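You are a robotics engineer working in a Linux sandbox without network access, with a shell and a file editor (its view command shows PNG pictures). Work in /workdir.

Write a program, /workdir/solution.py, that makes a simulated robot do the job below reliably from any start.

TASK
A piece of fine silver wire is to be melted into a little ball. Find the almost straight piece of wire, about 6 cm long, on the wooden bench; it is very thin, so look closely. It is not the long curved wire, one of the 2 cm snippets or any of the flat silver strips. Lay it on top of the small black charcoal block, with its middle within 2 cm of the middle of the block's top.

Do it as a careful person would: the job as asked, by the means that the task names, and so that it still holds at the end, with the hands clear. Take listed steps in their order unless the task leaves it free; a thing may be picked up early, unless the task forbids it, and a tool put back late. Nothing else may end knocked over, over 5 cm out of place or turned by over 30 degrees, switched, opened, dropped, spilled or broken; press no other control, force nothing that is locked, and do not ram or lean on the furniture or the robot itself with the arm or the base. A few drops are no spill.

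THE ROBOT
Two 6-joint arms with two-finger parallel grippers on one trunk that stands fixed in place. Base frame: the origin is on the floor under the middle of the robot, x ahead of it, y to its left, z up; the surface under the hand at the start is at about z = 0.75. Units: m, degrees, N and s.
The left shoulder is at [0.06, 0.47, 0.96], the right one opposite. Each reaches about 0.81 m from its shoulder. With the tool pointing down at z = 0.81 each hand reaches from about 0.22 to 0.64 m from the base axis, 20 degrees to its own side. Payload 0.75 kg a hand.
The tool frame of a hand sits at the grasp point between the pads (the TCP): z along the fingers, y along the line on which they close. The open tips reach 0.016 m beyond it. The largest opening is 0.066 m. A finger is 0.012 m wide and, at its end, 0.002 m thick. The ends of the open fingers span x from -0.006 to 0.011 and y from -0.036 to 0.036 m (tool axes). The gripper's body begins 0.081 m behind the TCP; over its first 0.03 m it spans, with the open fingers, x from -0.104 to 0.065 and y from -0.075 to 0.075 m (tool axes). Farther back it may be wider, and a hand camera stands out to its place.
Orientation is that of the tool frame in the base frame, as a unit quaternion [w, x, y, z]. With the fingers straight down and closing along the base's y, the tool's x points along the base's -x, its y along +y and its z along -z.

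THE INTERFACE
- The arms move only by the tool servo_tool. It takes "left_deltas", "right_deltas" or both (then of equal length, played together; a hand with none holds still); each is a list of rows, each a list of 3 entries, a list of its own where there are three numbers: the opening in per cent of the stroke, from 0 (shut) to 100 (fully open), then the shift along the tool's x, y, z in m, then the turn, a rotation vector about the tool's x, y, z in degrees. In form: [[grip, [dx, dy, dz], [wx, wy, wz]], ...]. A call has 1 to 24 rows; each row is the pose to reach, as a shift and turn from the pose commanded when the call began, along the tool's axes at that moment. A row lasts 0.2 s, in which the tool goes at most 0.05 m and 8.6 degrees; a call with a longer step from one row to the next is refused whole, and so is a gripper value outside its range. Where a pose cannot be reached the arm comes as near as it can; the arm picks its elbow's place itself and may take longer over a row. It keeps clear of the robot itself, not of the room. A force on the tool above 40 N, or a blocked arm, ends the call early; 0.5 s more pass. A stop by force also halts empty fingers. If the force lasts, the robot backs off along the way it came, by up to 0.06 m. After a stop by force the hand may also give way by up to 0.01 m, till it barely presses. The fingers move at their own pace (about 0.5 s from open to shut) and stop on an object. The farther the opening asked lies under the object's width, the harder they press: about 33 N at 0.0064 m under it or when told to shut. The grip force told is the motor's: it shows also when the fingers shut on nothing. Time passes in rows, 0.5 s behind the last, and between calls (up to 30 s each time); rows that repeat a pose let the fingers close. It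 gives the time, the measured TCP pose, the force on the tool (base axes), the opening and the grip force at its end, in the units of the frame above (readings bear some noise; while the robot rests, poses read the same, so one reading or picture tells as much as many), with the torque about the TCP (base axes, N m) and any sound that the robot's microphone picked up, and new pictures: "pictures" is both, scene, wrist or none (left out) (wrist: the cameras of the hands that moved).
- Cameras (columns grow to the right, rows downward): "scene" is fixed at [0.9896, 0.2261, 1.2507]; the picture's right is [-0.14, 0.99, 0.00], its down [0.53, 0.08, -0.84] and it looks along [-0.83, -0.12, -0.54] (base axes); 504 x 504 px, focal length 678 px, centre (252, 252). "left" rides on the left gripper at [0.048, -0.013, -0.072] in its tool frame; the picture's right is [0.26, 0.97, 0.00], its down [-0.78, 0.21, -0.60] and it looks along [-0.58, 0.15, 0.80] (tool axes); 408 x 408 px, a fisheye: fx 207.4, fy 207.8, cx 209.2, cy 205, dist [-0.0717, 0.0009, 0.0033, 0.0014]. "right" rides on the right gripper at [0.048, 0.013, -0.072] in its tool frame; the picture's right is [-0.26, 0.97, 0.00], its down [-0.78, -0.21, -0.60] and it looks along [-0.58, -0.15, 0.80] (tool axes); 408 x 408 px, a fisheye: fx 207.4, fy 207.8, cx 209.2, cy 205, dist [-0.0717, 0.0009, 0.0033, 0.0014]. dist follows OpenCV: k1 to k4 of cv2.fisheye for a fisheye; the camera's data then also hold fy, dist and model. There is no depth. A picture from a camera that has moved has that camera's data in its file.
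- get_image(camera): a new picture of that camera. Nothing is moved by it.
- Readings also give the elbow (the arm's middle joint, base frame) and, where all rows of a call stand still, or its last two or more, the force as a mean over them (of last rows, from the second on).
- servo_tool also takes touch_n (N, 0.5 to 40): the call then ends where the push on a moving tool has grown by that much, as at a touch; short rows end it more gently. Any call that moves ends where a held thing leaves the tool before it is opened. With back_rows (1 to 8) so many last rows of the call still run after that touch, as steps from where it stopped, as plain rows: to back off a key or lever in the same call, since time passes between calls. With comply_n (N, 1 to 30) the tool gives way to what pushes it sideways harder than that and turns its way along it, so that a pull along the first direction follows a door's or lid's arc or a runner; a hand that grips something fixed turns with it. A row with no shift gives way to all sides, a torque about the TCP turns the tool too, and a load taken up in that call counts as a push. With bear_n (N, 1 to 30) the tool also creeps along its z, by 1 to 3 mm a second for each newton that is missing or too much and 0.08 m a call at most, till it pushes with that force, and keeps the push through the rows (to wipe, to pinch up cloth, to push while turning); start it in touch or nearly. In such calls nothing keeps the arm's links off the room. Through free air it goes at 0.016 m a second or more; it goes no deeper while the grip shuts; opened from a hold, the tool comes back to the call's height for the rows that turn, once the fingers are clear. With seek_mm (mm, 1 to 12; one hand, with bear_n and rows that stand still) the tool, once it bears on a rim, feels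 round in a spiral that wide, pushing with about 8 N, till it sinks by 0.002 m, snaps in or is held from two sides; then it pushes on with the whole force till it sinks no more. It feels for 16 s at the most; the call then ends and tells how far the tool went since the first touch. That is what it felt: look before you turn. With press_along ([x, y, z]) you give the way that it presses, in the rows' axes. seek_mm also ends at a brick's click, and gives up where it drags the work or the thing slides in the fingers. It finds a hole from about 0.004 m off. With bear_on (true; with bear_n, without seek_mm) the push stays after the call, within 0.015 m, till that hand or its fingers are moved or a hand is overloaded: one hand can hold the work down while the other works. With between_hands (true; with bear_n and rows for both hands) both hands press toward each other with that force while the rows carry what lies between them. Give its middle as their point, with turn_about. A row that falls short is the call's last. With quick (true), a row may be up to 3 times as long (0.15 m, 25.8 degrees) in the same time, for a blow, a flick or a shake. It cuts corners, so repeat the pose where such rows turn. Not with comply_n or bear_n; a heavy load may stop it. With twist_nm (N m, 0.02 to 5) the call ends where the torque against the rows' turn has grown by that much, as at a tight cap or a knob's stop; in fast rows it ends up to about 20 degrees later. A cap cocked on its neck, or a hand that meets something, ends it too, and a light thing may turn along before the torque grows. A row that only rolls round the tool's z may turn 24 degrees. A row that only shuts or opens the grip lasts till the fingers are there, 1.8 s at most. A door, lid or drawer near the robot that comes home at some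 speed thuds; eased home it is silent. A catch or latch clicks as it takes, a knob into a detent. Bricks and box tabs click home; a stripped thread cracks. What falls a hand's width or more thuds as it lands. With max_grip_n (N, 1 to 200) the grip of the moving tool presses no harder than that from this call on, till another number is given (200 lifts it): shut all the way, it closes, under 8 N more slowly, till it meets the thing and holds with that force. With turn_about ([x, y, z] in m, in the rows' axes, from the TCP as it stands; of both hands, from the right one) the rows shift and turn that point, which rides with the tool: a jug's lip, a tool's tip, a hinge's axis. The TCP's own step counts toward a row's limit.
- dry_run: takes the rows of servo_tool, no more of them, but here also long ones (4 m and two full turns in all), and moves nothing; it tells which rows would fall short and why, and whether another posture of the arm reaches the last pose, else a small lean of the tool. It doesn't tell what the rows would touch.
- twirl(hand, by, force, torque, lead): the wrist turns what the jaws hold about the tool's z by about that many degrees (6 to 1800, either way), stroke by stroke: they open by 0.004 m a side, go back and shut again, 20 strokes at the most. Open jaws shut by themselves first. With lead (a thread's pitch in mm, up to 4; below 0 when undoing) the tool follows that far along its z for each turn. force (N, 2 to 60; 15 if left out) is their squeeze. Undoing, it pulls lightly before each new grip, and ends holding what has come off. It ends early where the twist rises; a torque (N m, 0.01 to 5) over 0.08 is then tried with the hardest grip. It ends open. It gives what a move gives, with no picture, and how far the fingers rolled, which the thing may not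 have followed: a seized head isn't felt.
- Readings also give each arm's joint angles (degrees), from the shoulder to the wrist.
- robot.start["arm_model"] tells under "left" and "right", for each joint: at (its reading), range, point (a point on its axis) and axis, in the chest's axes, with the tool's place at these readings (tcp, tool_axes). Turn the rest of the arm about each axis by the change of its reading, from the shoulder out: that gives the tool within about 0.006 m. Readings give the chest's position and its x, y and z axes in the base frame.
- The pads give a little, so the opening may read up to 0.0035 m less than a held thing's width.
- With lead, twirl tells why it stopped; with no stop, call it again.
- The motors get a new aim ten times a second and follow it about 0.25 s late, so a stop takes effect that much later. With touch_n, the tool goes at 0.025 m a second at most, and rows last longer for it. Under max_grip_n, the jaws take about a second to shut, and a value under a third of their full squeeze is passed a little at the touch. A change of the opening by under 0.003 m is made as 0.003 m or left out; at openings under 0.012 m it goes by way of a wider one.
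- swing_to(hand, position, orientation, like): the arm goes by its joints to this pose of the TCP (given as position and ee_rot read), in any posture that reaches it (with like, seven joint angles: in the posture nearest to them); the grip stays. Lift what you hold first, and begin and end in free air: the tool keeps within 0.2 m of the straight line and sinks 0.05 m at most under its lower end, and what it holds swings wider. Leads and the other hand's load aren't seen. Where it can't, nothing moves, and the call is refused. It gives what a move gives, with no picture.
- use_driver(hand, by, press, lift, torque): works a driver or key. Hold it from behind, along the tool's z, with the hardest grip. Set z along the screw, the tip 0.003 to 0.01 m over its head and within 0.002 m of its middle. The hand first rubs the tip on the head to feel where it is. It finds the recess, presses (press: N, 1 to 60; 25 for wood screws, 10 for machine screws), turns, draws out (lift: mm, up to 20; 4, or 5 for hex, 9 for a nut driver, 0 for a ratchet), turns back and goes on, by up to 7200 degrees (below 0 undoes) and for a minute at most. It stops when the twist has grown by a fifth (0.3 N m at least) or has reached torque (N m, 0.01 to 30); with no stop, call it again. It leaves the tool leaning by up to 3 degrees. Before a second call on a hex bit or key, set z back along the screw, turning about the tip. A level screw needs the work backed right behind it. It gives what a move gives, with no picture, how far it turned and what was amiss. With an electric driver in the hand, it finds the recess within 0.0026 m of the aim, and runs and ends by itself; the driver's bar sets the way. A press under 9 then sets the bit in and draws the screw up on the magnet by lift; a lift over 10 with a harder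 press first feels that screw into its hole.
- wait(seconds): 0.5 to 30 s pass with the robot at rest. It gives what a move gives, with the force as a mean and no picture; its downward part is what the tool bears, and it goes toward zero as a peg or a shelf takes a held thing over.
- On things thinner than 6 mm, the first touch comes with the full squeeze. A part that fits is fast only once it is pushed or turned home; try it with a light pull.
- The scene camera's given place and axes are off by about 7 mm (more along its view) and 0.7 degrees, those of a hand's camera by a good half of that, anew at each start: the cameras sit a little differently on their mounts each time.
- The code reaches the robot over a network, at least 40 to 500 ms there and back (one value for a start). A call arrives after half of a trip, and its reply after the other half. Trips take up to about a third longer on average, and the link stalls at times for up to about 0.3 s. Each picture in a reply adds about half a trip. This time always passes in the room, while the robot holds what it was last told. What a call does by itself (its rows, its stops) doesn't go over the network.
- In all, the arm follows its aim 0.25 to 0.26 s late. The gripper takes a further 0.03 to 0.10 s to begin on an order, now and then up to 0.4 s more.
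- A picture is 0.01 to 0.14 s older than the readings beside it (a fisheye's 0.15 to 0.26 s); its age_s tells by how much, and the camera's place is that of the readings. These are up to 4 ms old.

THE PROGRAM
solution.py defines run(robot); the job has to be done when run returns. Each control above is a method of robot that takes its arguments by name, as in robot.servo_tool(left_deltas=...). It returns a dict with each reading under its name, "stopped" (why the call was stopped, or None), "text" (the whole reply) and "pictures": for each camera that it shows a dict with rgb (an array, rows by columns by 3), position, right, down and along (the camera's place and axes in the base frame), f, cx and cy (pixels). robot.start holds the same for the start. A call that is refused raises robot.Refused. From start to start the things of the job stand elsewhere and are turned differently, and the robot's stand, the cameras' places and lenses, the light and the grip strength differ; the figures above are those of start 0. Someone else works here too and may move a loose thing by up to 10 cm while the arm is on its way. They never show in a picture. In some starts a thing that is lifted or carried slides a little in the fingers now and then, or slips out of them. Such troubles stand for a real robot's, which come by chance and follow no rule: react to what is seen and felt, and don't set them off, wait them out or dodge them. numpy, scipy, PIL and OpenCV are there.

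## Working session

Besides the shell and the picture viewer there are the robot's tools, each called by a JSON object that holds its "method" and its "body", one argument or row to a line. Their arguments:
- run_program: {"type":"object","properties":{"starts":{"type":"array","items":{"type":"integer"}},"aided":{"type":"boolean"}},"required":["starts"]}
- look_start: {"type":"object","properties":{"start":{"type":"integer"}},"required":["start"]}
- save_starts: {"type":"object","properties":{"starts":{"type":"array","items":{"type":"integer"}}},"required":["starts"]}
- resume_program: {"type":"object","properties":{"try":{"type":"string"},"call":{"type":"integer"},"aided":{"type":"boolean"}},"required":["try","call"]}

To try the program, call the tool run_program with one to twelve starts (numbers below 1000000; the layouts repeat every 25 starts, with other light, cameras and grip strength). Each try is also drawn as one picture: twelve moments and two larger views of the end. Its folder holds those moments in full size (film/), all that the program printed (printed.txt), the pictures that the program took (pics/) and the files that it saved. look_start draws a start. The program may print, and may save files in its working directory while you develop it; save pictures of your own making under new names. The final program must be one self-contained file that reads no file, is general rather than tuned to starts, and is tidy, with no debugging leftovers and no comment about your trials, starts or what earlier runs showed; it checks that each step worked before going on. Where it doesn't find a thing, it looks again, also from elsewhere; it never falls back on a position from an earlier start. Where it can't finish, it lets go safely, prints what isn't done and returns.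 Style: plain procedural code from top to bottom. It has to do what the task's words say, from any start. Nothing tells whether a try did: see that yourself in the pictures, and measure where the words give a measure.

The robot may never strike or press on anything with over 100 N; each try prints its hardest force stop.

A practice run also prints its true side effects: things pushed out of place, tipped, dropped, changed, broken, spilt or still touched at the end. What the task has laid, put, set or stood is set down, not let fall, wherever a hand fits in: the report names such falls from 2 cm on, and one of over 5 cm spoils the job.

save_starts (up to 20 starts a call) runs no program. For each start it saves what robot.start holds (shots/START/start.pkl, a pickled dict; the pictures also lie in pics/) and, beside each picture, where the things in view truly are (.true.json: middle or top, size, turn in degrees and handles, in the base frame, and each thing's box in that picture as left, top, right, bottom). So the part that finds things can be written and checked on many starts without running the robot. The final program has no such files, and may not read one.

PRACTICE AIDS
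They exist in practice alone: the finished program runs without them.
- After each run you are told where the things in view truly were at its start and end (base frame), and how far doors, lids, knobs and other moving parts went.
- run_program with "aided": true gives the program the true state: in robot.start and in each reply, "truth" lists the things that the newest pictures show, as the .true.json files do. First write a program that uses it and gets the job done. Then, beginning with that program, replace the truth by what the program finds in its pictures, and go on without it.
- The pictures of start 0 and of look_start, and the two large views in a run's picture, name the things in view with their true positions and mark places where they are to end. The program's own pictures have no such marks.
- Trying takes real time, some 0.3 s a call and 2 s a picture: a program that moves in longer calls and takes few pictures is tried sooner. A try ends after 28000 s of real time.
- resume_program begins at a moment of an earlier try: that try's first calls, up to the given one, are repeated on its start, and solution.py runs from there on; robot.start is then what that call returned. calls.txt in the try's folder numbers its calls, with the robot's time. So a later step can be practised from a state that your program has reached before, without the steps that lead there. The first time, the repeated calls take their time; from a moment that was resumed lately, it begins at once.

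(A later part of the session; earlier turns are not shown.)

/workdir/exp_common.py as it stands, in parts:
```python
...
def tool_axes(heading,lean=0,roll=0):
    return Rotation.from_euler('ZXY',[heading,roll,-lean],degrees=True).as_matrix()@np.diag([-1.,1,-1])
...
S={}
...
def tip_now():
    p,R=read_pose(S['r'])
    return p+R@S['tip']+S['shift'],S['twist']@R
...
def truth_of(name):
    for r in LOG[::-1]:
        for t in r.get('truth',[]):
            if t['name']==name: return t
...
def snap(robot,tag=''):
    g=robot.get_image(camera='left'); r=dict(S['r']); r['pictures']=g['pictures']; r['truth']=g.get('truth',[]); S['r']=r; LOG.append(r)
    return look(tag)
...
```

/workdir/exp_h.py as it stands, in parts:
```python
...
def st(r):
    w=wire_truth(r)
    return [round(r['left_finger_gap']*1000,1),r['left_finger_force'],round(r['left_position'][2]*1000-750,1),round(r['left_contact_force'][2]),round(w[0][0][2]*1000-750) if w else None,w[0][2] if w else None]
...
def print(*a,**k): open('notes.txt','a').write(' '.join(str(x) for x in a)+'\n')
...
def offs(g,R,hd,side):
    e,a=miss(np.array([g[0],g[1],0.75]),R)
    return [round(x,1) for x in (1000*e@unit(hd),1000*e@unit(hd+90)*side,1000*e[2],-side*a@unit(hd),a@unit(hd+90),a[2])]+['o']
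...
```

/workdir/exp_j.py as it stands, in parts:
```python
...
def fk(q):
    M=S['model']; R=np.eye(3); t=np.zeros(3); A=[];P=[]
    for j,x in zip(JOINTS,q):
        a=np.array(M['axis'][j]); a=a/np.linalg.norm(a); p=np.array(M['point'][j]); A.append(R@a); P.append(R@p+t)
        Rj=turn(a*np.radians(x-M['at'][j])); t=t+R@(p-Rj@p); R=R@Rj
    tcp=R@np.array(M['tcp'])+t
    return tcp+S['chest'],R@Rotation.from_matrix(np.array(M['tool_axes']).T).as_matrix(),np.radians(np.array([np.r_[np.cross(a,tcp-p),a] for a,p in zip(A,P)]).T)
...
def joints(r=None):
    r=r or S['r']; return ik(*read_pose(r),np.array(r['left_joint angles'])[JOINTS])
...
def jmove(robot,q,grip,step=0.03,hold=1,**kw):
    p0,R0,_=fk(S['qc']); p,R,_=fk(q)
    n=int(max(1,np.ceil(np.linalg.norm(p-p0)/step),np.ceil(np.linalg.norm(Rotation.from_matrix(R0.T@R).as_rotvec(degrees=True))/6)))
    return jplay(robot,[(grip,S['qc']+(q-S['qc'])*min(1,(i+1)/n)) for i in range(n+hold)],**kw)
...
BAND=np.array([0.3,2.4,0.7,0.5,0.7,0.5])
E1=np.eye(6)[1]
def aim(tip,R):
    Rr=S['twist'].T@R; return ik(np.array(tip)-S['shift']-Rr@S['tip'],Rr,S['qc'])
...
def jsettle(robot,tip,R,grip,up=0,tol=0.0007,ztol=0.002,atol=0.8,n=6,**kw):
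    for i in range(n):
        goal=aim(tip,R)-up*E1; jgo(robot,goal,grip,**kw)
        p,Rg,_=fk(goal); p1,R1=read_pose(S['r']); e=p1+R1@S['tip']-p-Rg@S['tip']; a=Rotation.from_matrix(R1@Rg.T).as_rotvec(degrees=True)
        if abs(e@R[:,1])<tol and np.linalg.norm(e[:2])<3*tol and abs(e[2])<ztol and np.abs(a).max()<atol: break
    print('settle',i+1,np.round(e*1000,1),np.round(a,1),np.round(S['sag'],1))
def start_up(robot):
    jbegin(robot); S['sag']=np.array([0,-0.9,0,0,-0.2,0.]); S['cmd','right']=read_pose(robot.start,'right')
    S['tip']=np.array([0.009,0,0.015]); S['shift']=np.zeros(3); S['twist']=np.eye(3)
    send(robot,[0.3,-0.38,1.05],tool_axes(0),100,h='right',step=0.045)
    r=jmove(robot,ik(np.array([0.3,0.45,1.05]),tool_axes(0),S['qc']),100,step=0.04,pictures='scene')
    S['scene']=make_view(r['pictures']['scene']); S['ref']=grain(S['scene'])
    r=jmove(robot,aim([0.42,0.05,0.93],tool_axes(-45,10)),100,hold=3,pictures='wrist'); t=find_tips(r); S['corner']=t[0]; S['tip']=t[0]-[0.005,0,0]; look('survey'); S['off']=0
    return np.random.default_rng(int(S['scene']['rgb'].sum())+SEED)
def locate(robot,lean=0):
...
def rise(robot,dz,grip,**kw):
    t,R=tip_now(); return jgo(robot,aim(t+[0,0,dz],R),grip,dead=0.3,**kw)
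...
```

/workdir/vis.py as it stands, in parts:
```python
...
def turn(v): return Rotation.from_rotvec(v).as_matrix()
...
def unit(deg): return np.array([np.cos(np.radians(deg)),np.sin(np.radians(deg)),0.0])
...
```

{"method": "run_program", "body": {
  "starts": [3,28,53,78],
  "aided": true
}}

```text
start 3: the program ran to its end; ended at 206 s after 82 calls; force stops 0; side effects: none; picture: runs/035_start3/film.png
truly, at the start (base frame, m): short silver wire middle [0.345, -0.005, 0.75], turned -90.0 degrees; charcoal block middle [0.613, 0.098, 0.76], turned 179.0 degrees; silver bezel strip middle [0.328, 0.204, 0.751], turned -90.0 degrees; long silver offcut middle [0.38, 0.231, 0.75], turned -90.0 degrees; first silver bezel strip bend middle [0.336, 0.186, 0.75], turned to 0.0 degrees (shut 0.0, open 80.0); short silver offcut middle [0.394, 0.228, 0.75], turned -90.0 degrees; second silver bezel strip bend middle [0.345, 0.17, 0.75], turned to 0.0 degrees (shut 0.0, open 80.0); brass tweezers middle [0.44, 0.221, 0.755], turned 46.0 degrees; third silver bezel strip bend middle [0.352, 0.154, 0.751], turned to 0.0 degrees (shut 0.0, open 80.0); brass tweezers arm middle [0.439, 0.227, 0.755], turned to -0.0 degrees (shut 0.0, open 4.0); fourth silver bezel strip bend middle [0.358, 0.141, 0.752], turned to 0.0 degrees (shut 0.0, open 80.0); soldering pick middle [0.434, 0.177, 0.754], turned 43.0 degrees; silver star plate middle [0.464, 0.143, 0.75], turned -90.0 degrees; silver star plate middle [0.487, 0.176, 0.75], turned -90.0 degrees; torch igniter button middle [0.585, -0.075, 0.897], slid to -0.0 (shut 0.0, open 0.005); torch gas knob middle [0.585, -0.1, 0.875], turned to 0.0 degrees (shut 0.0, open 120.0)
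truly, at the end (base frame, m): short silver wire middle [0.32, -0.006, 0.75], turned -83.0 degrees; charcoal block middle [0.613, 0.098, 0.76], turned 179.0 degrees; second silver bezel strip bend middle [0.345, 0.17, 0.75], turned to 0.0 degrees (shut 0.0, open 80.0); silver star plate middle [0.47, 0.115, 0.75], turned -90.0 degrees; soldering pick middle [0.434, 0.177, 0.754], turned 43.0 degrees; silver star plate middle [0.464, 0.143, 0.75], turned -90.0 degrees; brass tweezers middle [0.44, 0.221, 0.755], turned 46.0 degrees; long silver offcut middle [0.38, 0.231, 0.75], turned -90.0 degrees; silver star plate middle [0.487, 0.176, 0.75], turned -90.0 degrees; brass tweezers arm middle [0.439, 0.227, 0.755], turned to -0.0 degrees (shut 0.0, open 4.0); narrow silver ring middle [0.515, -0.18, 0.756], turned -90.0 degrees; butane blowtorch middle [0.585, -0.059, 0.821], turned -90.0 degrees; blackened silver ring middle [0.51, -0.212, 0.757], turned -90.0 degrees; steel bench block middle [0.35, -0.3, 0.76], turned -86.0 degrees; wide silver ring middle [0.56, -0.18, 0.76], turned -90.0 degrees; torch gas knob middle [0.585, -0.1, 0.875], turned to 0.0 degrees (shut 0.0, open 120.0)
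truly, parts that move: first silver bezel strip bend turns from 0 (shut) to 80 (open) degrees: 0 at the start, 0 to 0 on the way, 0 at the end; second silver bezel strip bend turns from 0 (shut) to 80 (open) degrees: 0 at the start, 0 to 0 on the way, 0 at the end; third silver bezel strip bend turns from 0 (shut) to 80 (open) degrees: 0 at the start, 0 to 0 on the way, 0 at the end; brass tweezers arm turns from 0 (shut) to 4 (open) degrees: -0 at the start, -0 to -0 on the way, -0 at the end; fourth silver bezel strip bend turns from 0 (shut) to 80 (open) degrees: 0 at the start, 0 to 0 on the way, 0 at the end; torch igniter button slides from 0 (shut) to 5 (open) mm: -0 at the start, -0 to -0 on the way, -0 at the end; torch gas knob turns from 0 (shut) to 120 (open) degrees: 0 at the start, 0 to 0 on the way, 0 at the end; third hand jaw turns from 0 (shut) to 10 (open) degrees: -0 at the start, -0 to -0 on the way, -0 at the end

start 28: the program ran to its end; ended at 167 s after 75 calls; force stops 0; side effects: none; picture: runs/035_start28/film.png
truly, at the start (base frame, m): short silver wire middle [0.345, -0.005, 0.75], turned -90.0 degrees; charcoal block middle [0.613, 0.098, 0.76], turned 179.0 degrees; torch gas knob middle [0.585, -0.1, 0.875], turned to 0.0 degrees (shut 0.0, open 120.0); torch igniter button middle [0.585, -0.075, 0.897], slid to -0.0 (shut 0.0, open 0.005); narrow silver ring middle [0.515, -0.18, 0.756], turned -90.0 degrees; blackened silver ring middle [0.51, -0.212, 0.757], turned -90.0 degrees; steel bench block middle [0.35, -0.3, 0.76], turned -86.0 degrees; butane blowtorch middle [0.585, -0.059, 0.821], turned -90.0 degrees; soldering pick middle [0.434, 0.177, 0.754], turned 43.0 degrees; wide silver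 ring middle [0.56, -0.18, 0.76], turned -90.0 degrees; second silver bezel strip bend middle [0.345, 0.17, 0.75], turned to 0.0 degrees (shut 0.0, open 80.0); third silver bezel strip bend middle [0.352, 0.154, 0.751], turned to 0.0 degrees (shut 0.0, open 80.0); first silver bezel strip bend middle [0.336, 0.186, 0.75], turned to 0.0 degrees (shut 0.0, open 80.0); fourth silver bezel strip bend middle [0.358, 0.141, 0.752], turned to 0.0 degrees (shut 0.0, open 80.0); brass tweezers middle [0.44, 0.221, 0.755], turned 46.0 degrees; silver bezel strip middle [0.328, 0.204, 0.751], turned -90.0 degrees
truly, at the end (base frame, m): short silver wire middle [0.324, -0.018, 0.75], turned -44.0 degrees; charcoal block middle [0.613, 0.098, 0.76], turned 179.0 degrees; thin silver offcut middle [0.447, 0.086, 0.75], turned -90.0 degrees; fourth silver bezel strip bend middle [0.358, 0.141, 0.752], turned to 0.0 degrees (shut 0.0, open 80.0); third silver bezel strip bend middle [0.352, 0.154, 0.751], turned to 0.0 degrees (shut 0.0, open 80.0); silver star plate middle [0.47, 0.115, 0.75], turned -90.0 degrees; second silver bezel strip bend middle [0.345, 0.17, 0.75], turned to 0.0 degrees (shut 0.0, open 80.0); soldering pick middle [0.434, 0.177, 0.754], turned 43.0 degrees; first silver bezel strip bend middle [0.336, 0.186, 0.75], turned to 0.0 degrees (shut 0.0, open 80.0); silver star plate middle [0.464, 0.143, 0.75], turned -90.0 degrees; narrow silver ring middle [0.515, -0.18, 0.756], turned -90.0 degrees; silver bezel strip middle [0.328, 0.204, 0.751], turned -90.0 degrees; blackened silver ring middle [0.51, -0.212, 0.757], turned -90.0 degrees; butane blowtorch middle [0.585, -0.059, 0.821], turned -90.0 degrees; silver star plate middle [0.487, 0.176, 0.75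], turned -90.0 degrees; brass tweezers middle [0.44, 0.221, 0.755], turned 46.0 degrees
truly, parts that move: torch gas knob turns from 0 (shut) to 120 (open) degrees: 0 at the start, 0 to 0 on the way, 0 at the end; torch igniter button slides from 0 (shut) to 5 (open) mm: -0 at the start, -0 to -0 on the way, -0 at the end; second silver bezel strip bend turns from 0 (shut) to 80 (open) degrees: 0 at the start, 0 to 0 on the way, 0 at the end; third silver bezel strip bend turns from 0 (shut) to 80 (open) degrees: 0 at the start, 0 to 0 on the way, 0 at the end; first silver bezel strip bend turns from 0 (shut) to 80 (open) degrees: 0 at the start, 0 to 0 on the way, 0 at the end; fourth silver bezel strip bend turns from 0 (shut) to 80 (open) degrees: 0 at the start, 0 to 0 on the way, 0 at the end; brass tweezers arm turns from 0 (shut) to 4 (open) degrees: -0 at the start, -0 to -0 on the way, -0 at the end; third hand jaw turns from 0 (shut) to 10 (open) degrees: -0 at the start, -0 to -0 on the way, -0 at the end

start 53: the program ran to its end; ended at 219 s after 92 calls; force stops 0; side effects: none; picture: runs/035_start53/film.png
truly, at the start (base frame, m): charcoal block middle [0.613, 0.098, 0.76], turned 179.0 degrees; first silver bezel strip bend middle [0.336, 0.186, 0.75], turned to 0.0 degrees (shut 0.0, open 80.0); second silver bezel strip bend middle [0.345, 0.17, 0.75], turned to 0.0 degrees (shut 0.0, open 80.0); third silver bezel strip bend middle [0.352, 0.154, 0.751], turned to 0.0 degrees (shut 0.0, open 80.0); silver bezel strip middle [0.328, 0.204, 0.751], turned -90.0 degrees; fourth silver bezel strip bend middle [0.358, 0.141, 0.752], turned to 0.0 degrees (shut 0.0, open 80.0); long silver offcut middle [0.38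, 0.231, 0.75], turned -90.0 degrees; soldering pick middle [0.434, 0.177, 0.754], turned 43.0 degrees; short silver offcut middle [0.394, 0.228, 0.75], turned -90.0 degrees; brass tweezers middle [0.44, 0.221, 0.755], turned 46.0 degrees; brass tweezers arm middle [0.439, 0.227, 0.755], turned to -0.0 degrees (shut 0.0, open 4.0); silver star plate middle [0.464, 0.143, 0.75], turned -90.0 degrees; thin silver offcut middle [0.447, 0.086, 0.75], turned -90.0 degrees; torch igniter button middle [0.585, -0.075, 0.897], slid to -0.0 (shut 0.0, open 0.005); silver star plate middle [0.47, 0.115, 0.75], turned -90.0 degrees; silver star plate middle [0.487, 0.176, 0.75], turned -90.0 degrees
truly, at the end (base frame, m): short silver wire middle [0.314, 0.002, 0.75], turned -77.0 degrees; charcoal block middle [0.613, 0.098, 0.76], turned 179.0 degrees; fourth silver bezel strip bend middle [0.358, 0.141, 0.752], turned to 0.0 degrees (shut 0.0, open 80.0); thin silver offcut middle [0.447, 0.086, 0.75], turned -90.0 degrees; third silver bezel strip bend middle [0.352, 0.154, 0.751], turned to 0.0 degrees (shut 0.0, open 80.0); second silver bezel strip bend middle [0.345, 0.17, 0.75], turned to 0.0 degrees (shut 0.0, open 80.0); first silver bezel strip bend middle [0.336, 0.186, 0.75], turned to 0.0 degrees (shut 0.0, open 80.0); silver star plate middle [0.47, 0.115, 0.75], turned -90.0 degrees; soldering pick middle [0.434, 0.177, 0.754], turned 43.0 degrees; silver bezel strip middle [0.328, 0.204, 0.751], turned -90.0 degrees; silver star plate middle [0.464, 0.143, 0.75], turned -90.0 degrees; brass tweezers middle [0.44, 0.221, 0.755], turned 46.0 degrees; long silver offcut middle [0.38, 0.231, 0.75], turned -90.0 degrees; short silver offcut middle [0.394, 0.228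, 0.75], turned -90.0 degrees; silver star plate middle [0.487, 0.176, 0.75], turned -90.0 degrees; brass tweezers arm middle [0.439, 0.227, 0.755], turned to -0.0 degrees (shut 0.0, open 4.0)
truly, parts that move: first silver bezel strip bend turns from 0 (shut) to 80 (open) degrees: 0 at the start, 0 to 0 on the way, 0 at the end; second silver bezel strip bend turns from 0 (shut) to 80 (open) degrees: 0 at the start, 0 to 0 on the way, 0 at the end; third silver bezel strip bend turns from 0 (shut) to 80 (open) degrees: 0 at the start, 0 to 0 on the way, 0 at the end; fourth silver bezel strip bend turns from 0 (shut) to 80 (open) degrees: 0 at the start, 0 to 0 on the way, 0 at the end; brass tweezers arm turns from 0 (shut) to 4 (open) degrees: -0 at the start, -0 to -0 on the way, -0 at the end; torch igniter button slides from 0 (shut) to 5 (open) mm: -0 at the start, -0 to -0 on the way, -0 at the end; third hand jaw turns from 0 (shut) to 10 (open) degrees: -0 at the start, -0 to -0 on the way, -0 at the end; torch gas knob turns from 0 (shut) to 120 (open) degrees: 0 at the start, 0 to 0 on the way, 0 at the end

start 78: the program ran to its end; ended at 176 s after 72 calls; force stops 0; side effects: none; picture: runs/035_start78/film.png
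truly, at the start (base frame, m): charcoal block middle [0.613, 0.098, 0.76], turned 179.0 degrees; soldering pick middle [0.434, 0.177, 0.754], turned 43.0 degrees; third silver bezel strip bend middle [0.352, 0.154, 0.751], turned to 0.0 degrees (shut 0.0, open 80.0); second silver bezel strip bend middle [0.345, 0.17, 0.75], turned to 0.0 degrees (shut 0.0, open 80.0); fourth silver bezel strip bend middle [0.358, 0.141, 0.752], turned to 0.0 degrees (shut 0.0, open 80.0); first silver bezel strip bend middle [0.336, 0.186, 0.75], turned to 0.0 degrees (shut 0.0, open 80.0); brass tweezers middle [0.44, 0.221, 0.755], turned 46.0 degrees; short silver offcut middle [0.394, 0.228, 0.75], turned -90.0 degrees; long silver offcut middle [0.38, 0.231, 0.75], turned -90.0 degrees; silver bezel strip middle [0.328, 0.204, 0.751], turned -90.0 degrees; brass tweezers arm middle [0.439, 0.227, 0.755], turned to -0.0 degrees (shut 0.0, open 4.0); silver star plate middle [0.464, 0.143, 0.75], turned -90.0 degrees; silver star plate middle [0.487, 0.176, 0.75], turned -90.0 degrees; silver star plate middle [0.47, 0.115, 0.75], turned -90.0 degrees; thin silver offcut middle [0.447, 0.086, 0.75], turned -90.0 degrees; torch igniter button middle [0.585, -0.075, 0.897], slid to -0.0 (shut 0.0, open 0.005)
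truly, at the end (base frame, m): short silver wire middle [0.324, -0.023, 0.75], turned 2.0 degrees; charcoal block middle [0.613, 0.098, 0.76], turned 179.0 degrees; thin silver offcut middle [0.447, 0.086, 0.75], turned -90.0 degrees; silver wire snippet middle [0.495, -0.1, 0.75], turned -20.0 degrees; third silver bezel strip bend middle [0.352, 0.154, 0.751], turned to 0.0 degrees (shut 0.0, open 80.0); second silver bezel strip bend middle [0.345, 0.17, 0.75], turned to 0.0 degrees (shut 0.0, open 80.0); silver star plate middle [0.47, 0.115, 0.75], turned -90.0 degrees; soldering pick middle [0.434, 0.177, 0.754], turned 43.0 degrees; first silver bezel strip bend middle [0.336, 0.186, 0.75], turned to 0.0 degrees (shut 0.0, open 80.0); silver star plate middle [0.464, 0.143, 0.75], turned -90.0 degrees; narrow silver ring middle [0.515, -0.18, 0.756], turned -90.0 degrees; silver bezel strip middle [0.328, 0.204, 0.751], turned -90.0 degrees; blackened silver ring middle [0.51, -0.212, 0.757], turned -90.0 degrees; butane blowtorch middle [0.585, -0.059, 0.821], turned -90.0 degrees; brass tweezers middle [0.44, 0.221, 0.755], turned 46.0 degrees; silver star plate middle [0.487, 0.176, 0.75], turned -90.0 degrees
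truly, parts that move: third silver bezel strip bend turns from 0 (shut) to 80 (open) degrees: 0 at the start, 0 to 0 on the way, 0 at the end; second silver bezel strip bend turns from 0 (shut) to 80 (open) degrees: 0 at the start, 0 to 0 on the way, 0 at the end; fourth silver bezel strip bend turns from 0 (shut) to 80 (open) degrees: 0 at the start, 0 to 0 on the way, 0 at the end; first silver bezel strip bend turns from 0 (shut) to 80 (open) degrees: 0 at the start, 0 to 0 on the way, 0 at the end; brass tweezers arm turns from 0 (shut) to 4 (open) degrees: -0 at the start, -0 to -0 on the way, -0 at the end; torch igniter button slides from 0 (shut) to 5 (open) mm: -0 at the start, -0 to -0 on the way, -0 at the end; third hand arm turns from -25 (shut) to 50 (open) degrees: 0 at the start, 0 to 0 on the way, 0 at the end; third hand jaw turns from 0 (shut) to 10 (open) degrees: -0 at the start, -0 to -0 on the way, -0 at the end
```

```bash
cd /workdir; for s in 3 28 53 78; do echo == $s; grep -v '^settle' runs/035_start$s/notes.txt; done
```

```text
== 3
look survey 351 390 shift [ 2.5 -1.5 -4.6] twist [-0.7  0.7  1.2] tip [0.4248 0.0537 0.9354]
G 45 press 6 step 0.003 land [29.6, 0.0, 16.8, 10, 0, 1] [np.float64(1.6), np.float64(-0.3), np.float64(1.3), np.float64(0.1), np.float64(-0.0), np.float64(0.1), 'o']
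  cmd 30,-22 tip 31,-16 rot 0.3 -0.5 0.4 slip -2,1 -1.0 t 1 z 16.9 F [-12, 26, 11]
  cmd -61,-7 tip -52,-11 rot 0.4 -2.1 -0.1 slip 0,1 -3.0 t 7 z 18.4 F [13, -22, 11]
  cmd 51,5 tip 39,3 rot 0.1 0.0 0.2 slip -0,1 -3.0 t 4 z 17.3 F [-12, 25, 11]
  cmd -18,-19 tip -9,-7 rot 0.7 -1.6 0.3 slip -0,1 -3.0 t 6 z 18.1 F [15, -20, 12]
  cmd -10,28 tip -7,2 rot -0.5 -2.0 -0.1 slip -0,1 -3.0 t 6 z 18.1 F [5, -21, 10]
  cmd -2,-14 tip -3,1 rot 0.1 -2.1 0.0 slip -1,2 -3.0 t 5 z 18.1 F [10, -17, 12]
  cmd 1,5 tip -1,0 rot 0.1 -1.8 0.0 slip 0,1 -3.0 t 5 z 17.8 F [2, -11, 10]
  lift [-3.  7. -3.] (-91.0, 0)
G 45 press 2 step 0.003 land [29.8, 0.0, 16.8, 7, 0, 1] [np.float64(1.2), np.float64(0.6), np.float64(1.1), np.float64(-0.4), np.float64(-0.1), np.float64(-0.3), 'o']
  cmd 37,3 tip 37,4 rot 0.5 -0.2 -0.1 slip -10,-0 0.0 t 0 z 17.0 F [-15, 28, 7]
  cmd -60,-2 tip -54,-5 rot 0.4 -1.2 -0.3 slip -8,-0 3.0 t 3 z 17.1 F [9, -21, 7]
  cmd 53,5 tip 47,6 rot 0.4 -0.2 -0.2 slip -13,5 3.0 t 0 z 17.1 F [-15, 25, 6]
  lift [0. 0. 0.] (-88.0, 0)
G 30 press 4 step 0.003 land [20.1, 0.6, 16.9, 7, 0, 1] [np.float64(1.3), np.float64(0.6), np.float64(1.3), np.float64(-0.4), np.float64(-0.2), np.float64(0.0), 'o']
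  cmd 17,-7 tip 18,-5 rot 0.4 -0.5 0.0 slip -1,0 2.0 t 4 z 17.3 F [-13, 28, 8]
  cmd -61,-1 tip -53,-5 rot 0.5 -1.9 0.2 slip 1,1 3.0 t 6 z 17.1 F [12, -21, 10]
  cmd 52,2 tip 43,2 rot 0.3 -0.5 0.2 slip -0,0 3.0 t 2 z 17.0 F [-14, 24, 10]
  cmd -22,-19 tip -14,-10 rot 0.8 -1.8 0.4 slip 2,-1 33.0 t 114 z 17.0 F [15, -22, 10]
  cmd -7,31 tip -7,7 rot -0.3 -1.8 -0.4 slip 1,0 12.0 t 63 z 16.9 F [5, -21, 9]
  cmd -1,-16 tip -1,0 rot 0.5 -1.8 0.2 slip 1,0 15.0 t 70 z 16.7 F [12, -22, 9]
  cmd 0,3 tip -0,-0 rot 0.5 -1.8 0.2 slip 1,-0 15.0 t 70 z 16.7 F [5, -10, 9]
  lift [-2.  6.  0.] (-75.0, 64)
G 60 press 4 step 0.003 land [39.7, 0.1, 17.0, 9, 0, 0] [np.float64(0.7), np.float64(-3.3), np.float64(1.2), np.float64(0.1), np.float64(0.1), np.float64(-0.2), 'o']
  cmd 28,2 tip 29,-0 rot -0.1 -0.3 -0.3 slip -7,0 0.0 t 1 z 16.6 F [-14, 26, 8]
  cmd -61,9 tip -52,7 rot -0.2 -1.7 -0.2 slip -5,0 2.0 t 5 z 17.3 F [11, -22, 9]
  cmd 51,-5 tip 43,-0 rot -0.1 -0.1 -0.1 slip -11,0 2.0 t 1 z 16.6 F [-14, 25, 8]
  cmd -23,-21 tip -15,-11 rot 0.4 -1.4 0.1 slip -10,1 3.0 t 6 z 17.2 F [16, -21, 9]
  cmd -4,30 tip -6,6 rot -0.8 -1.1 -0.4 slip -10,1 2.0 t 1 z 17.0 F [6, -21, 10]
  cmd -2,-16 tip -1,0 rot 0.0 -1.3 -0.1 slip -10,1 2.0 t 4 z 17.0 F [14, -20, 9]
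  cmd 1,3 tip -0,-0 rot -0.1 -1.2 -0.1 slip -10,1 2.0 t 2 z 17.1 F [3, -7, 9]
  lift [-5.  8.  0.] (-84.0, 0)
G 45 press 4 step 0.006 land [29.6, 0.0, 17.1, 9, 1, 3] [np.float64(1.6), np.float64(0.0), np.float64(0.9), np.float64(-0.3), np.float64(-0.1), np.float64(-0.1), 'o']
  cmd 52,-3 tip 54,-2 rot 0.4 -0.3 -0.0 slip -4,-1 -1.0 t 0 z 16.9 F [-15, 27, 9]
  cmd -61,3 tip -54,-0 rot 0.3 -1.6 -0.1 slip -3,-1 0.0 t 6 z 17.0 F [11, -22, 9]
  cmd 52,-1 tip 43,1 rot 0.4 -0.2 -0.0 slip -9,1 -3.0 t 0 z 17.0 F [-13, 25, 8]
  cmd -23,-19 tip -17,-10 rot 0.8 -1.1 0.3 slip -4,3 2.0 t 6 z 17.0 F [16, -21, 8]
  cmd -3,31 tip -4,9 rot -0.3 -1.1 -0.3 slip -3,3 1.0 t 1 z 17.0 F [5, -20, 10]
  cmd -3,-18 tip -1,0 rot 0.6 -1.4 0.1 slip -3,3 2.0 t 6 z 16.9 F [14, -22, 9]
  cmd -0,2 tip -1,-0 rot 0.6 -1.5 0.2 slip -3,3 2.0 t 6 z 16.9 F [13, -21, 9]
  lift [-4.  8. -1.] (-83.0, 0)
== 28
look survey 412 443 shift [-6.3  1.9  1.9] twist [-0.9  0.4  0.4] tip [0.4157 0.0502 0.9361]
G 45 press 6 step 0.003 land [30.5, 0.9, 16.8, 11, 0, 2] [np.float64(1.6), np.float64(1.0), np.float64(1.7), np.float64(-0.2), np.float64(-0.3), np.float64(-0.2), 'o']
  cmd 29,-24 tip 29,-16 rot 0.4 -0.4 -0.0 slip 0,-0 0.0 t 3 z 16.8 F [-13, 28, 11]
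  cmd -60,-8 tip -50,-13 rot 0.4 -1.9 -0.3 slip 4,2 -2.0 t 5 z 17.1 F [11, -20, 11]
  cmd 51,4 tip 42,2 rot 0.1 -0.4 -0.3 slip 0,2 3.0 t 1 z 16.8 F [-13, 25, 10]
  cmd -21,-18 tip -14,-7 rot 0.7 -1.8 -0.2 slip 2,2 3.0 t 9 z 18.6 F [16, -21, 12]
  cmd -7,29 tip -6,3 rot -0.6 -1.8 -0.4 slip 3,2 3.0 t 8 z 18.1 F [4, -23, 12]
  cmd -1,-13 tip -2,1 rot -0.1 -1.9 -0.3 slip 3,1 3.0 t 8 z 18.3 F [10, -20, 10]
  cmd 0,5 tip -1,0 rot -0.0 -1.8 -0.3 slip 2,2 3.0 t 8 z 18.1 F [1, -6, 10]
  lift [-1. 16.  4.] (-91.0, 9)
G 45 press 2 step 0.003 land [30.2, 0.9, 16.9, 8, 0, 2] [np.float64(1.9), np.float64(-1.0), np.float64(2.0), np.float64(0.4), np.float64(-0.4), np.float64(0.5), 'o']
  cmd 39,-2 tip 37,1 rot -0.5 -0.2 0.7 slip -6,1 1.0 t 0 z 17.0 F [-15, 27, 6]
  cmd -58,-3 tip -52,-6 rot -0.5 -1.2 0.8 slip -2,1 15.0 t 4 z 17.0 F [11, -20, 6]
  cmd 54,3 tip 46,4 rot -0.6 -0.2 0.7 slip -5,2 19.0 t 1 z 16.8 F [-14, 26, 6]
  cmd -23,-21 tip -16,-13 rot -0.1 -1.4 1.0 slip -3,4 28.0 t 4 z 17.0 F [15, -22, 7]
  lift [-7.  3. -1.] (-61.0, 0)
G 30 press 4 step 0.003 land [20.2, 0.4, 16.9, 8, 0, 3] [np.float64(2.0), np.float64(-1.8), np.float64(1.9), np.float64(0.7), np.float64(-0.8), np.float64(0.2), 'o']
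  cmd 32,-3 tip 29,-5 rot -0.8 -0.5 -0.0 slip -1,0 2.0 t 1 z 16.9 F [-16, 25, 7]
  cmd -50,30 tip -43,27 rot -1.4 -1.5 0.4 slip 3,-2 9.0 t 3 z 16.8 F [10, -21, 9]
  cmd 46,-25 tip 41,-18 rot -0.9 -0.4 -0.0 slip 1,-0 16.0 t 3 z 16.6 F [-13, 25, 8]
  cmd -31,-11 tip -20,-6 rot -1.0 -1.7 0.6 slip 2,-0 17.0 t 4 z 16.9 F [16, -20, 9]
  cmd 8,31 tip -2,11 rot -1.7 -1.1 -0.4 slip 2,-0 14.0 t 1 z 16.8 F [6, -21, 10]
  cmd -8,-15 tip -1,0 rot -1.1 -1.4 0.4 slip 2,0 15.0 t 3 z 17.1 F [13, -20, 9]
  cmd 2,2 tip -0,-0 rot -1.1 -1.4 0.4 slip 2,0 15.0 t 3 z 17.1 F [1, -1, 9]
  lift [-4.  6. -1.] (-47.0, 0)
G 60 press 4 step 0.003 land [40.6, 0.9, 16.7, 9, 0, 0] [np.float64(8.0), np.float64(-5.5), np.float64(1.6), np.float64(1.6), np.float64(-1.9), np.float64(0.6), 'o']
  cmd 21,-19 tip 22,-14 rot -1.2 -1.8 0.5 slip -22,14 0.0 t 0 z 16.8 F [-13, 30, 8]
  lift [0. 0. 0.] (-47.0, 0)
G 45 press 4 step 0.006 land [30.0, 0.0, 16.7, 8, 0, 1] [np.float64(1.8), np.float64(-2.9), np.float64(1.3), np.float64(0.7), np.float64(-0.5), np.float64(-0.2), 'o']
  cmd 27,-21 tip 28,-19 rot -0.6 -0.3 0.4 slip -23,15 3.0 t 0 z 16.0 F [-11, 21, 7]
  lift [0. 0. 0.] (-44.0, 0)
== 53
look survey 342 396 shift [-9.9  0.2  0.2] twist [-0.8  0.5  0.9] tip [0.415  0.0518 0.9315]
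G 45 press 6 step 0.003 land [29.8, 0.1, 16.7, 10, 0, 0] [np.float64(1.5), np.float64(-0.4), np.float64(0.5), np.float64(0.2), np.float64(-0.1), np.float64(0.2), 'o']
  cmd 30,-22 tip 31,-15 rot 0.0 -0.6 0.5 slip 0,-0 0.0 t 1 z 16.8 F [-12, 27, 10]
  cmd -61,-9 tip -53,-13 rot -0.1 -1.8 0.3 slip 1,-0 0.0 t 2 z 17.1 F [12, -20, 11]
  cmd 52,6 tip 44,5 rot -0.0 -0.4 0.2 slip 0,-0 3.0 t 1 z 16.9 F [-14, 25, 10]
  cmd -21,-20 tip -13,-10 rot 0.5 -1.9 0.6 slip 1,1 1.0 t 5 z 17.1 F [16, -21, 12]
  cmd -9,30 tip -8,7 rot -0.6 -1.7 0.0 slip 1,0 0.0 t 0 z 16.7 F [5, -20, 12]
  cmd 0,-16 tip -1,1 rot -0.0 -1.7 0.3 slip 1,1 1.0 t 3 z 16.9 F [12, -20, 11]
  cmd 1,3 tip -0,-0 rot -0.0 -1.7 0.3 slip -0,0 1.0 t 1 z 17.0 F [2, -4, 10]
  lift [-3.  6.  0.] (-89.0, 0)
G 45 press 2 step 0.003 land [30.2, 1.0, 17.4, 7, 0, 2] [np.float64(6.4), np.float64(-0.6), np.float64(1.1), np.float64(-0.2), np.float64(-2.1), np.float64(0.3), 'o']
  cmd 28,3 tip 28,2 rot 0.1 -2.2 0.3 slip -0,0 0.0 t 1 z 17.3 F [-14, 25, 6]
  cmd -60,-0 tip -53,-3 rot 0.0 -3.3 0.3 slip 1,-0 -2.0 t 2 z 17.6 F [8, -19, 9]
  cmd 53,4 tip 46,6 rot 0.0 -2.2 0.4 slip -0,-0 -1.0 t 1 z 17.4 F [-14, 24, 6]
  cmd -23,-22 tip -16,-12 rot 0.5 -3.5 0.7 slip -0,-0 0.0 t 5 z 17.9 F [15, -21, 8]
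  cmd -7,29 tip -7,9 rot -0.4 -3.1 0.1 slip 0,-1 -1.0 t 1 z 17.4 F [4, -18, 7]
  cmd 1,-20 tip -0,-0 rot 0.5 -3.2 0.6 slip -0,-0 0.0 t 5 z 17.5 F [14, -19, 7]
  cmd 1,1 tip 0,-0 rot 0.5 -3.2 0.6 slip -0,-0 0.0 t 5 z 17.6 F [6, -4, 8]
  lift [-2.  0. -1.] (-89.0, 0)
G 30 press 4 step 0.003 land [20.4, 1.4, 16.9, 9, 0, 1] [np.float64(2.6), np.float64(0.7), np.float64(1.0), np.float64(0.3), np.float64(-0.6), np.float64(-0.3), 'o']
  cmd 37,1 tip 38,3 rot -0.4 -1.1 -0.1 slip -1,0 1.0 t 1 z 17.0 F [-14, 26, 8]
  cmd -61,-1 tip -53,-3 rot -0.2 -2.3 -0.2 slip 0,-1 2.0 t 3 z 17.1 F [10, -21, 9]
  cmd 51,2 tip 43,4 rot -0.1 -1.0 -0.1 slip -1,-0 3.0 t 1 z 17.1 F [-13, 24, 8]
  cmd -22,-22 tip -14,-11 rot 0.4 -2.3 0.3 slip 0,1 9.0 t 6 z 16.9 F [16, -20, 9]
  cmd -7,29 tip -7,6 rot -0.6 -2.1 -0.6 slip 1,0 8.0 t 1 z 16.9 F [4, -17, 9]
  cmd -0,-17 tip -0,-0 rot 0.1 -2.1 -0.0 slip 0,1 8.0 t 5 z 17.0 F [12, -19, 10]
  cmd 0,3 tip -0,0 rot 0.1 -2.1 -0.0 slip 0,1 8.0 t 5 z 17.1 F [11, -18, 9]
  lift [-5.  8. -1.] (-81.0, 0)
G 60 press 4 step 0.003 land [39.7, 0.1, 16.8, 8, 0, 1] [np.float64(0.8), np.float64(-2.2), np.float64(0.5), np.float64(0.2), np.float64(-0.4), np.float64(0.1), 'o']
  cmd 37,-1 tip 35,-3 rot -0.2 -0.1 0.1 slip -0,1 -4.0 t 1 z 16.9 F [-15, 26, 9]
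  cmd -57,13 tip -50,10 rot -0.4 -1.2 0.2 slip 0,1 -4.0 t 3 z 17.1 F [10, -21, 9]
  cmd 52,-8 tip 45,-3 rot -0.3 -0.2 0.3 slip -2,1 -6.0 t 1 z 16.9 F [-13, 24, 8]
  cmd -26,-19 tip -19,-12 rot 0.0 -1.0 0.4 slip -2,1 -5.0 t 1 z 16.7 F [14, -20, 10]
  cmd 0,32 tip -3,12 rot -1.0 -0.7 -0.0 slip -2,1 -6.0 t 0 z 16.6 F [4, -17, 9]
  cmd -4,-19 tip -1,0 rot -0.1 -1.1 0.3 slip -2,1 -6.0 t 2 z 16.8 F [10, -12, 10]
  cmd 1,1 tip -0,-0 rot -0.1 -1.0 0.3 slip -1,1 -6.0 t 2 z 16.8 F [8, -9, 10]
  lift [-7.  5.  0.] (-88.0, 0)
G 45 press 4 step 0.006 land [30.1, 0.0, 16.8, 8, 0, 1] [np.float64(1.3), np.float64(-0.5), np.float64(0.9), np.float64(-0.0), np.float64(-0.3), np.float64(0.1), 'o']
  cmd 40,1 tip 38,1 rot -0.1 -0.2 0.1 slip -9,0 1.0 t 0 z 17.1 F [-12, 27, 8]
  cmd -58,2 tip -51,-2 rot -0.2 -1.1 0.1 slip -8,0 6.0 t 2 z 17.1 F [9, -20, 8]
  cmd 53,2 tip 46,4 rot -0.1 -0.3 0.1 slip -12,-0 8.0 t 0 z 16.9 F [-14, 25, 9]
  cmd -24,-21 tip -18,-10 rot 0.4 -1.1 0.4 slip -10,1 10.0 t 5 z 17.2 F [16, -21, 8]
  cmd -5,29 tip -5,7 rot -0.6 -1.1 -0.3 slip -10,1 11.0 t 1 z 17.0 F [6, -22, 10]
  cmd -2,-18 tip -1,0 rot 0.1 -1.3 0.3 slip -9,1 12.0 t 5 z 17.0 F [13, -20, 10]
  cmd 0,2 tip -0,-0 rot 0.1 -1.3 0.2 slip -10,2 12.0 t 5 z 17.0 F [12, -19, 11]
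  lift [-5.  6. -1.] (-77.0, 0)
== 78
look survey 372 424 shift [-0.9 15.7  1.4] twist [-0.5  0.2  1.7] tip [0.4271 0.0615 0.9322]
G 45 press 6 step 0.003 land [30.6, 1.0, 17.4, 10, 0, 2] [np.float64(8.9), np.float64(2.0), np.float64(0.6), np.float64(-0.6), np.float64(-2.6), np.float64(0.2), 'o']
  cmd 22,-25 tip 22,-14 rot 1.1 -2.7 0.6 slip -0,1 5.0 t 5 z 17.5 F [-11, 27, 10]
  cmd -60,-11 tip -50,-18 rot 0.9 -4.4 0.3 slip -0,2 20.0 t 3 z 17.9 F [10, -19, 12]
  cmd 50,7 tip 41,2 rot 0.7 -2.8 0.3 slip -1,2 24.0 t 2 z 17.5 F [-13, 22, 10]
  cmd -22,-15 tip -14,-6 rot 1.0 -4.2 0.5 slip -0,3 28.0 t 2 z 18.0 F [13, -21, 11]
  cmd -7,31 tip -7,11 rot 0.3 -3.8 -0.1 slip -0,4 28.0 t 1 z 17.6 F [2, -17, 12]
  cmd 0,-20 tip -0,0 rot 1.0 -3.9 0.5 slip 0,3 28.0 t 3 z 17.8 F [8, -8, 9]
  cmd 1,-0 tip -0,-0 rot 1.0 -3.9 0.5 slip 0,4 29.0 t 3 z 17.8 F [9, -7, 10]
  lift [-6.  3.  0.] (-62.0, 0)
G 45 press 2 step 0.003 land [30.1, 0.7, 17.2, 6, 1, 5] [np.float64(4.7), np.float64(-3.5), np.float64(0.5), np.float64(0.7), np.float64(-1.7), np.float64(-0.1), 'o']
  cmd 35,-16 tip 36,-16 rot -0.7 -2.0 0.0 slip -3,1 6.0 t 5 z 17.4 F [-13, 26, 7]
  cmd -53,29 tip -47,23 rot -1.4 -3.1 -0.1 slip 1,-1 11.0 t 3 z 17.4 F [10, -21, 8]
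  cmd 47,-23 tip 39,-16 rot -0.4 -1.6 -0.3 slip -17,7 16.0 t 0 z 16.6 F [-14, 27, 6]
  lift [0. 0. 0.] (-46.0, 0)
G 30 press 4 step 0.003 land [20.5, 1.1, 16.5, 9, 0, 0] [np.float64(8.0), np.float64(-5.3), np.float64(-0.9), np.float64(1.5), np.float64(-2.2), np.float64(-0.2), 'o']
  cmd 13,-19 tip 15,-13 rot -1.0 -2.2 -0.0 slip -15,13 0.0 t 0 z 16.6 F [-12, 29, 8]
  lift [0. 0. 0.] (-46.0, 0)
G 60 press 4 step 0.003 land [40.5, 1.1, 16.8, 10, 0, 0] [np.float64(6.2), np.float64(-5.2), np.float64(0.2), np.float64(1.2), np.float64(-2.0), np.float64(0.2), 'o']
  cmd 14,-19 tip 15,-14 rot -0.7 -1.8 0.3 slip -15,14 0.0 t 0 z 16.8 F [-12, 29, 6]
  lift [0. 0. 0.] (-46.0, 0)
G 45 press 4 step 0.006 land [30.1, 1.0, 16.9, 8, 0, 3] [np.float64(1.7), np.float64(-0.6), np.float64(-0.0), np.float64(-0.0), np.float64(-0.5), np.float64(-0.0), 'o']
  cmd 19,-23 tip 19,-18 rot 0.5 -0.1 0.6 slip -16,10 48.0 t 180 z 16.3 F [-13, 29, 7]
  lift [0. 0. 0.] (2.0, 180)
```

```bash
cd /workdir; cat > exp_k.py <<'E'
STIFF=np.array([2.9,2.75,2.75,2.5,2.5,1.0])
MU=0.5
_jplay=jplay
def jplay(robot,rows,**kw):
    r=_jplay(robot,rows,**kw); r['qc']=S['qc'].copy(); r['q']=joints(); return r
def wire_state():
    t=truth_of('short silver wire'); return np.array(t['centre'],float),t['yaw'],t['tilt']
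def loaded(q,force):
    p,R,J=fk(q); f=np.array(force,float)
    return np.degrees(J).T@np.r_[f,np.cross(R@S['tip'],f)]/STIFF
def lean_axes(h,lean_dir,lean):
    return turn(-np.radians(lean)*unit(lean_dir+90))@tool_axes(h)
def drag(robot,goal,R,grip,N,step=0.003,**kw):
    t0,R0=tip_now(); d=np.array(goal)-t0; d[2]=0; v=d/np.linalg.norm(d)
    n=int(min(20,np.ceil(np.linalg.norm(d)/step))); w=Rotation.from_matrix(R@R0.T).as_rotvec()
    Q=[joints()]+[aim(t0+d*(i+1)/n,turn(w*(i+1)/n)@R0) for i in range(n)]
    rows=[]
    for i in range(n):
        way=np.clip((Q[i+1]-Q[i])/0.05,-1,1); f=MU*N*v-[0,0,N]
        c=Q[i+1]+S['sag']+way*BAND/2+loaded(Q[i+1],f)
        if i==0: rows.append((grip,(S['qc']+c)/2))
        rows.append((grip,c))
    S['way']=way
    return jplay(robot,rows+rows[-1:],**kw)
def press(robot,grip,N):
    q=joints(); t,R=tip_now(); c=S['qc'].copy(); c[1]=q[1]+S['sag'][1]+BAND[1]/2+0.5; c+=loaded(q,[0,0,-N])
    return jmove(robot,c,grip,step=0.004,hold=2)
def release(robot,grip,N):
    q=joints(); c=q+S['sag']+loaded(q,[0,0,-N/2]); c2=q+S['sag']-E1*(BAND[1]/2+0.3); c3=c2-E1*2
    return jplay(robot,[(grip,c),(grip,c),(grip,(c+c2)/2),(grip,c2),(grip,c2),(grip,c3),(grip,c3)])
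E
cat > exp27.py <<'E'
def trial(robot):
    rng=start_up(robot); home=None
    for G,N,u,lean in CASES:
        w=locate(robot)
        if w is None: return
        at,hd,s=w['at'],w['heading'],w['side']; h=hd+90; R=lean_axes(h,hd,lean)
        if home is None: home=np.array([0.325,at[1]-0.01,0.75])+[S['off'][0],0,0]
        g=at+u/1000*unit(hd)+s*WIRE_BOW*(u/29)**2*unit(hd+90); g[2]=0.751
        jsettle(robot,g+[0,0,0.014],R,G,tol=0.002,step=0.01); snap(robot,'low')
        jsettle(robot,g+[0,0,0.004],R,G,tol=0.002,step=0.005)
        r=press(robot,G,N); print('G',G,'N',N,'u',u,'lean',lean,'land',st(r),[float(x) for x in offs(g,R,hd,s)[:-1]])
        c00,y00,_=wire_state(); t00,R00=tip_now(); rel=lambda c,y,t:np.array([(t-c-S['off'])@unit(hd+y-y00),s*(t-c-S['off'])@unit(hd+y-y00+90)])
        r00=rel(c00,y00,t00)
        for a,b in [(30,0),(-25,0),(25,0),(25,-25),(25,20),(0,-10),(0,0)]:
            t0,R0=tip_now(); c0,y0,_=wire_state()
            goal=home+((a+u)*unit(-66)+b*unit(24))/1000; d=goal-t0
            r=drag(robot,goal,R,G,N)
            t1,R1=tip_now(); c1,y1,tl=wire_state(); f=lambda d:'%.0f,%.0f'%(1000*d@unit(hd),1000*s*d@unit(hd+90))
            e=Rotation.from_matrix(R1@R.T).as_rotvec(degrees=True); sl=rel(c1,y1,t1)-r00
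            print('  cmd',f(d),'tip',f(t1-t0),'rot %.1f %.1f %.1f'%(e@unit(hd),e@unit(hd+90),e[2]),'slip',np.round(sl*1000).astype(int).tolist(),y1-y00,'t',tl,'z %.1f'%(t1[2]*1000-750),'F',np.round(r['left_contact_force']).astype(int).tolist())
            if c1[2]<0.74: return
            if abs(sl[1])>0.005 and tl<150: break
        c0=wire_state()[0]
        release(robot,G,N)
        print('  lift',np.round((wire_state()[0]-c0)*1000),wire_state()[1:])
        rise(robot,0.02,G)
E
cat > cases.py <<'E'
SEED=0
CASES=[(0,10,-18,0),(0,10,18,0),(0,10,-18,15),(0,10,0,15),(25,10,0,0)]
E
cat vis.py exp_common.py exp_h.py exp_j.py exp_k.py cases.py exp27.py > solution.py
```

```text
(no output)
```

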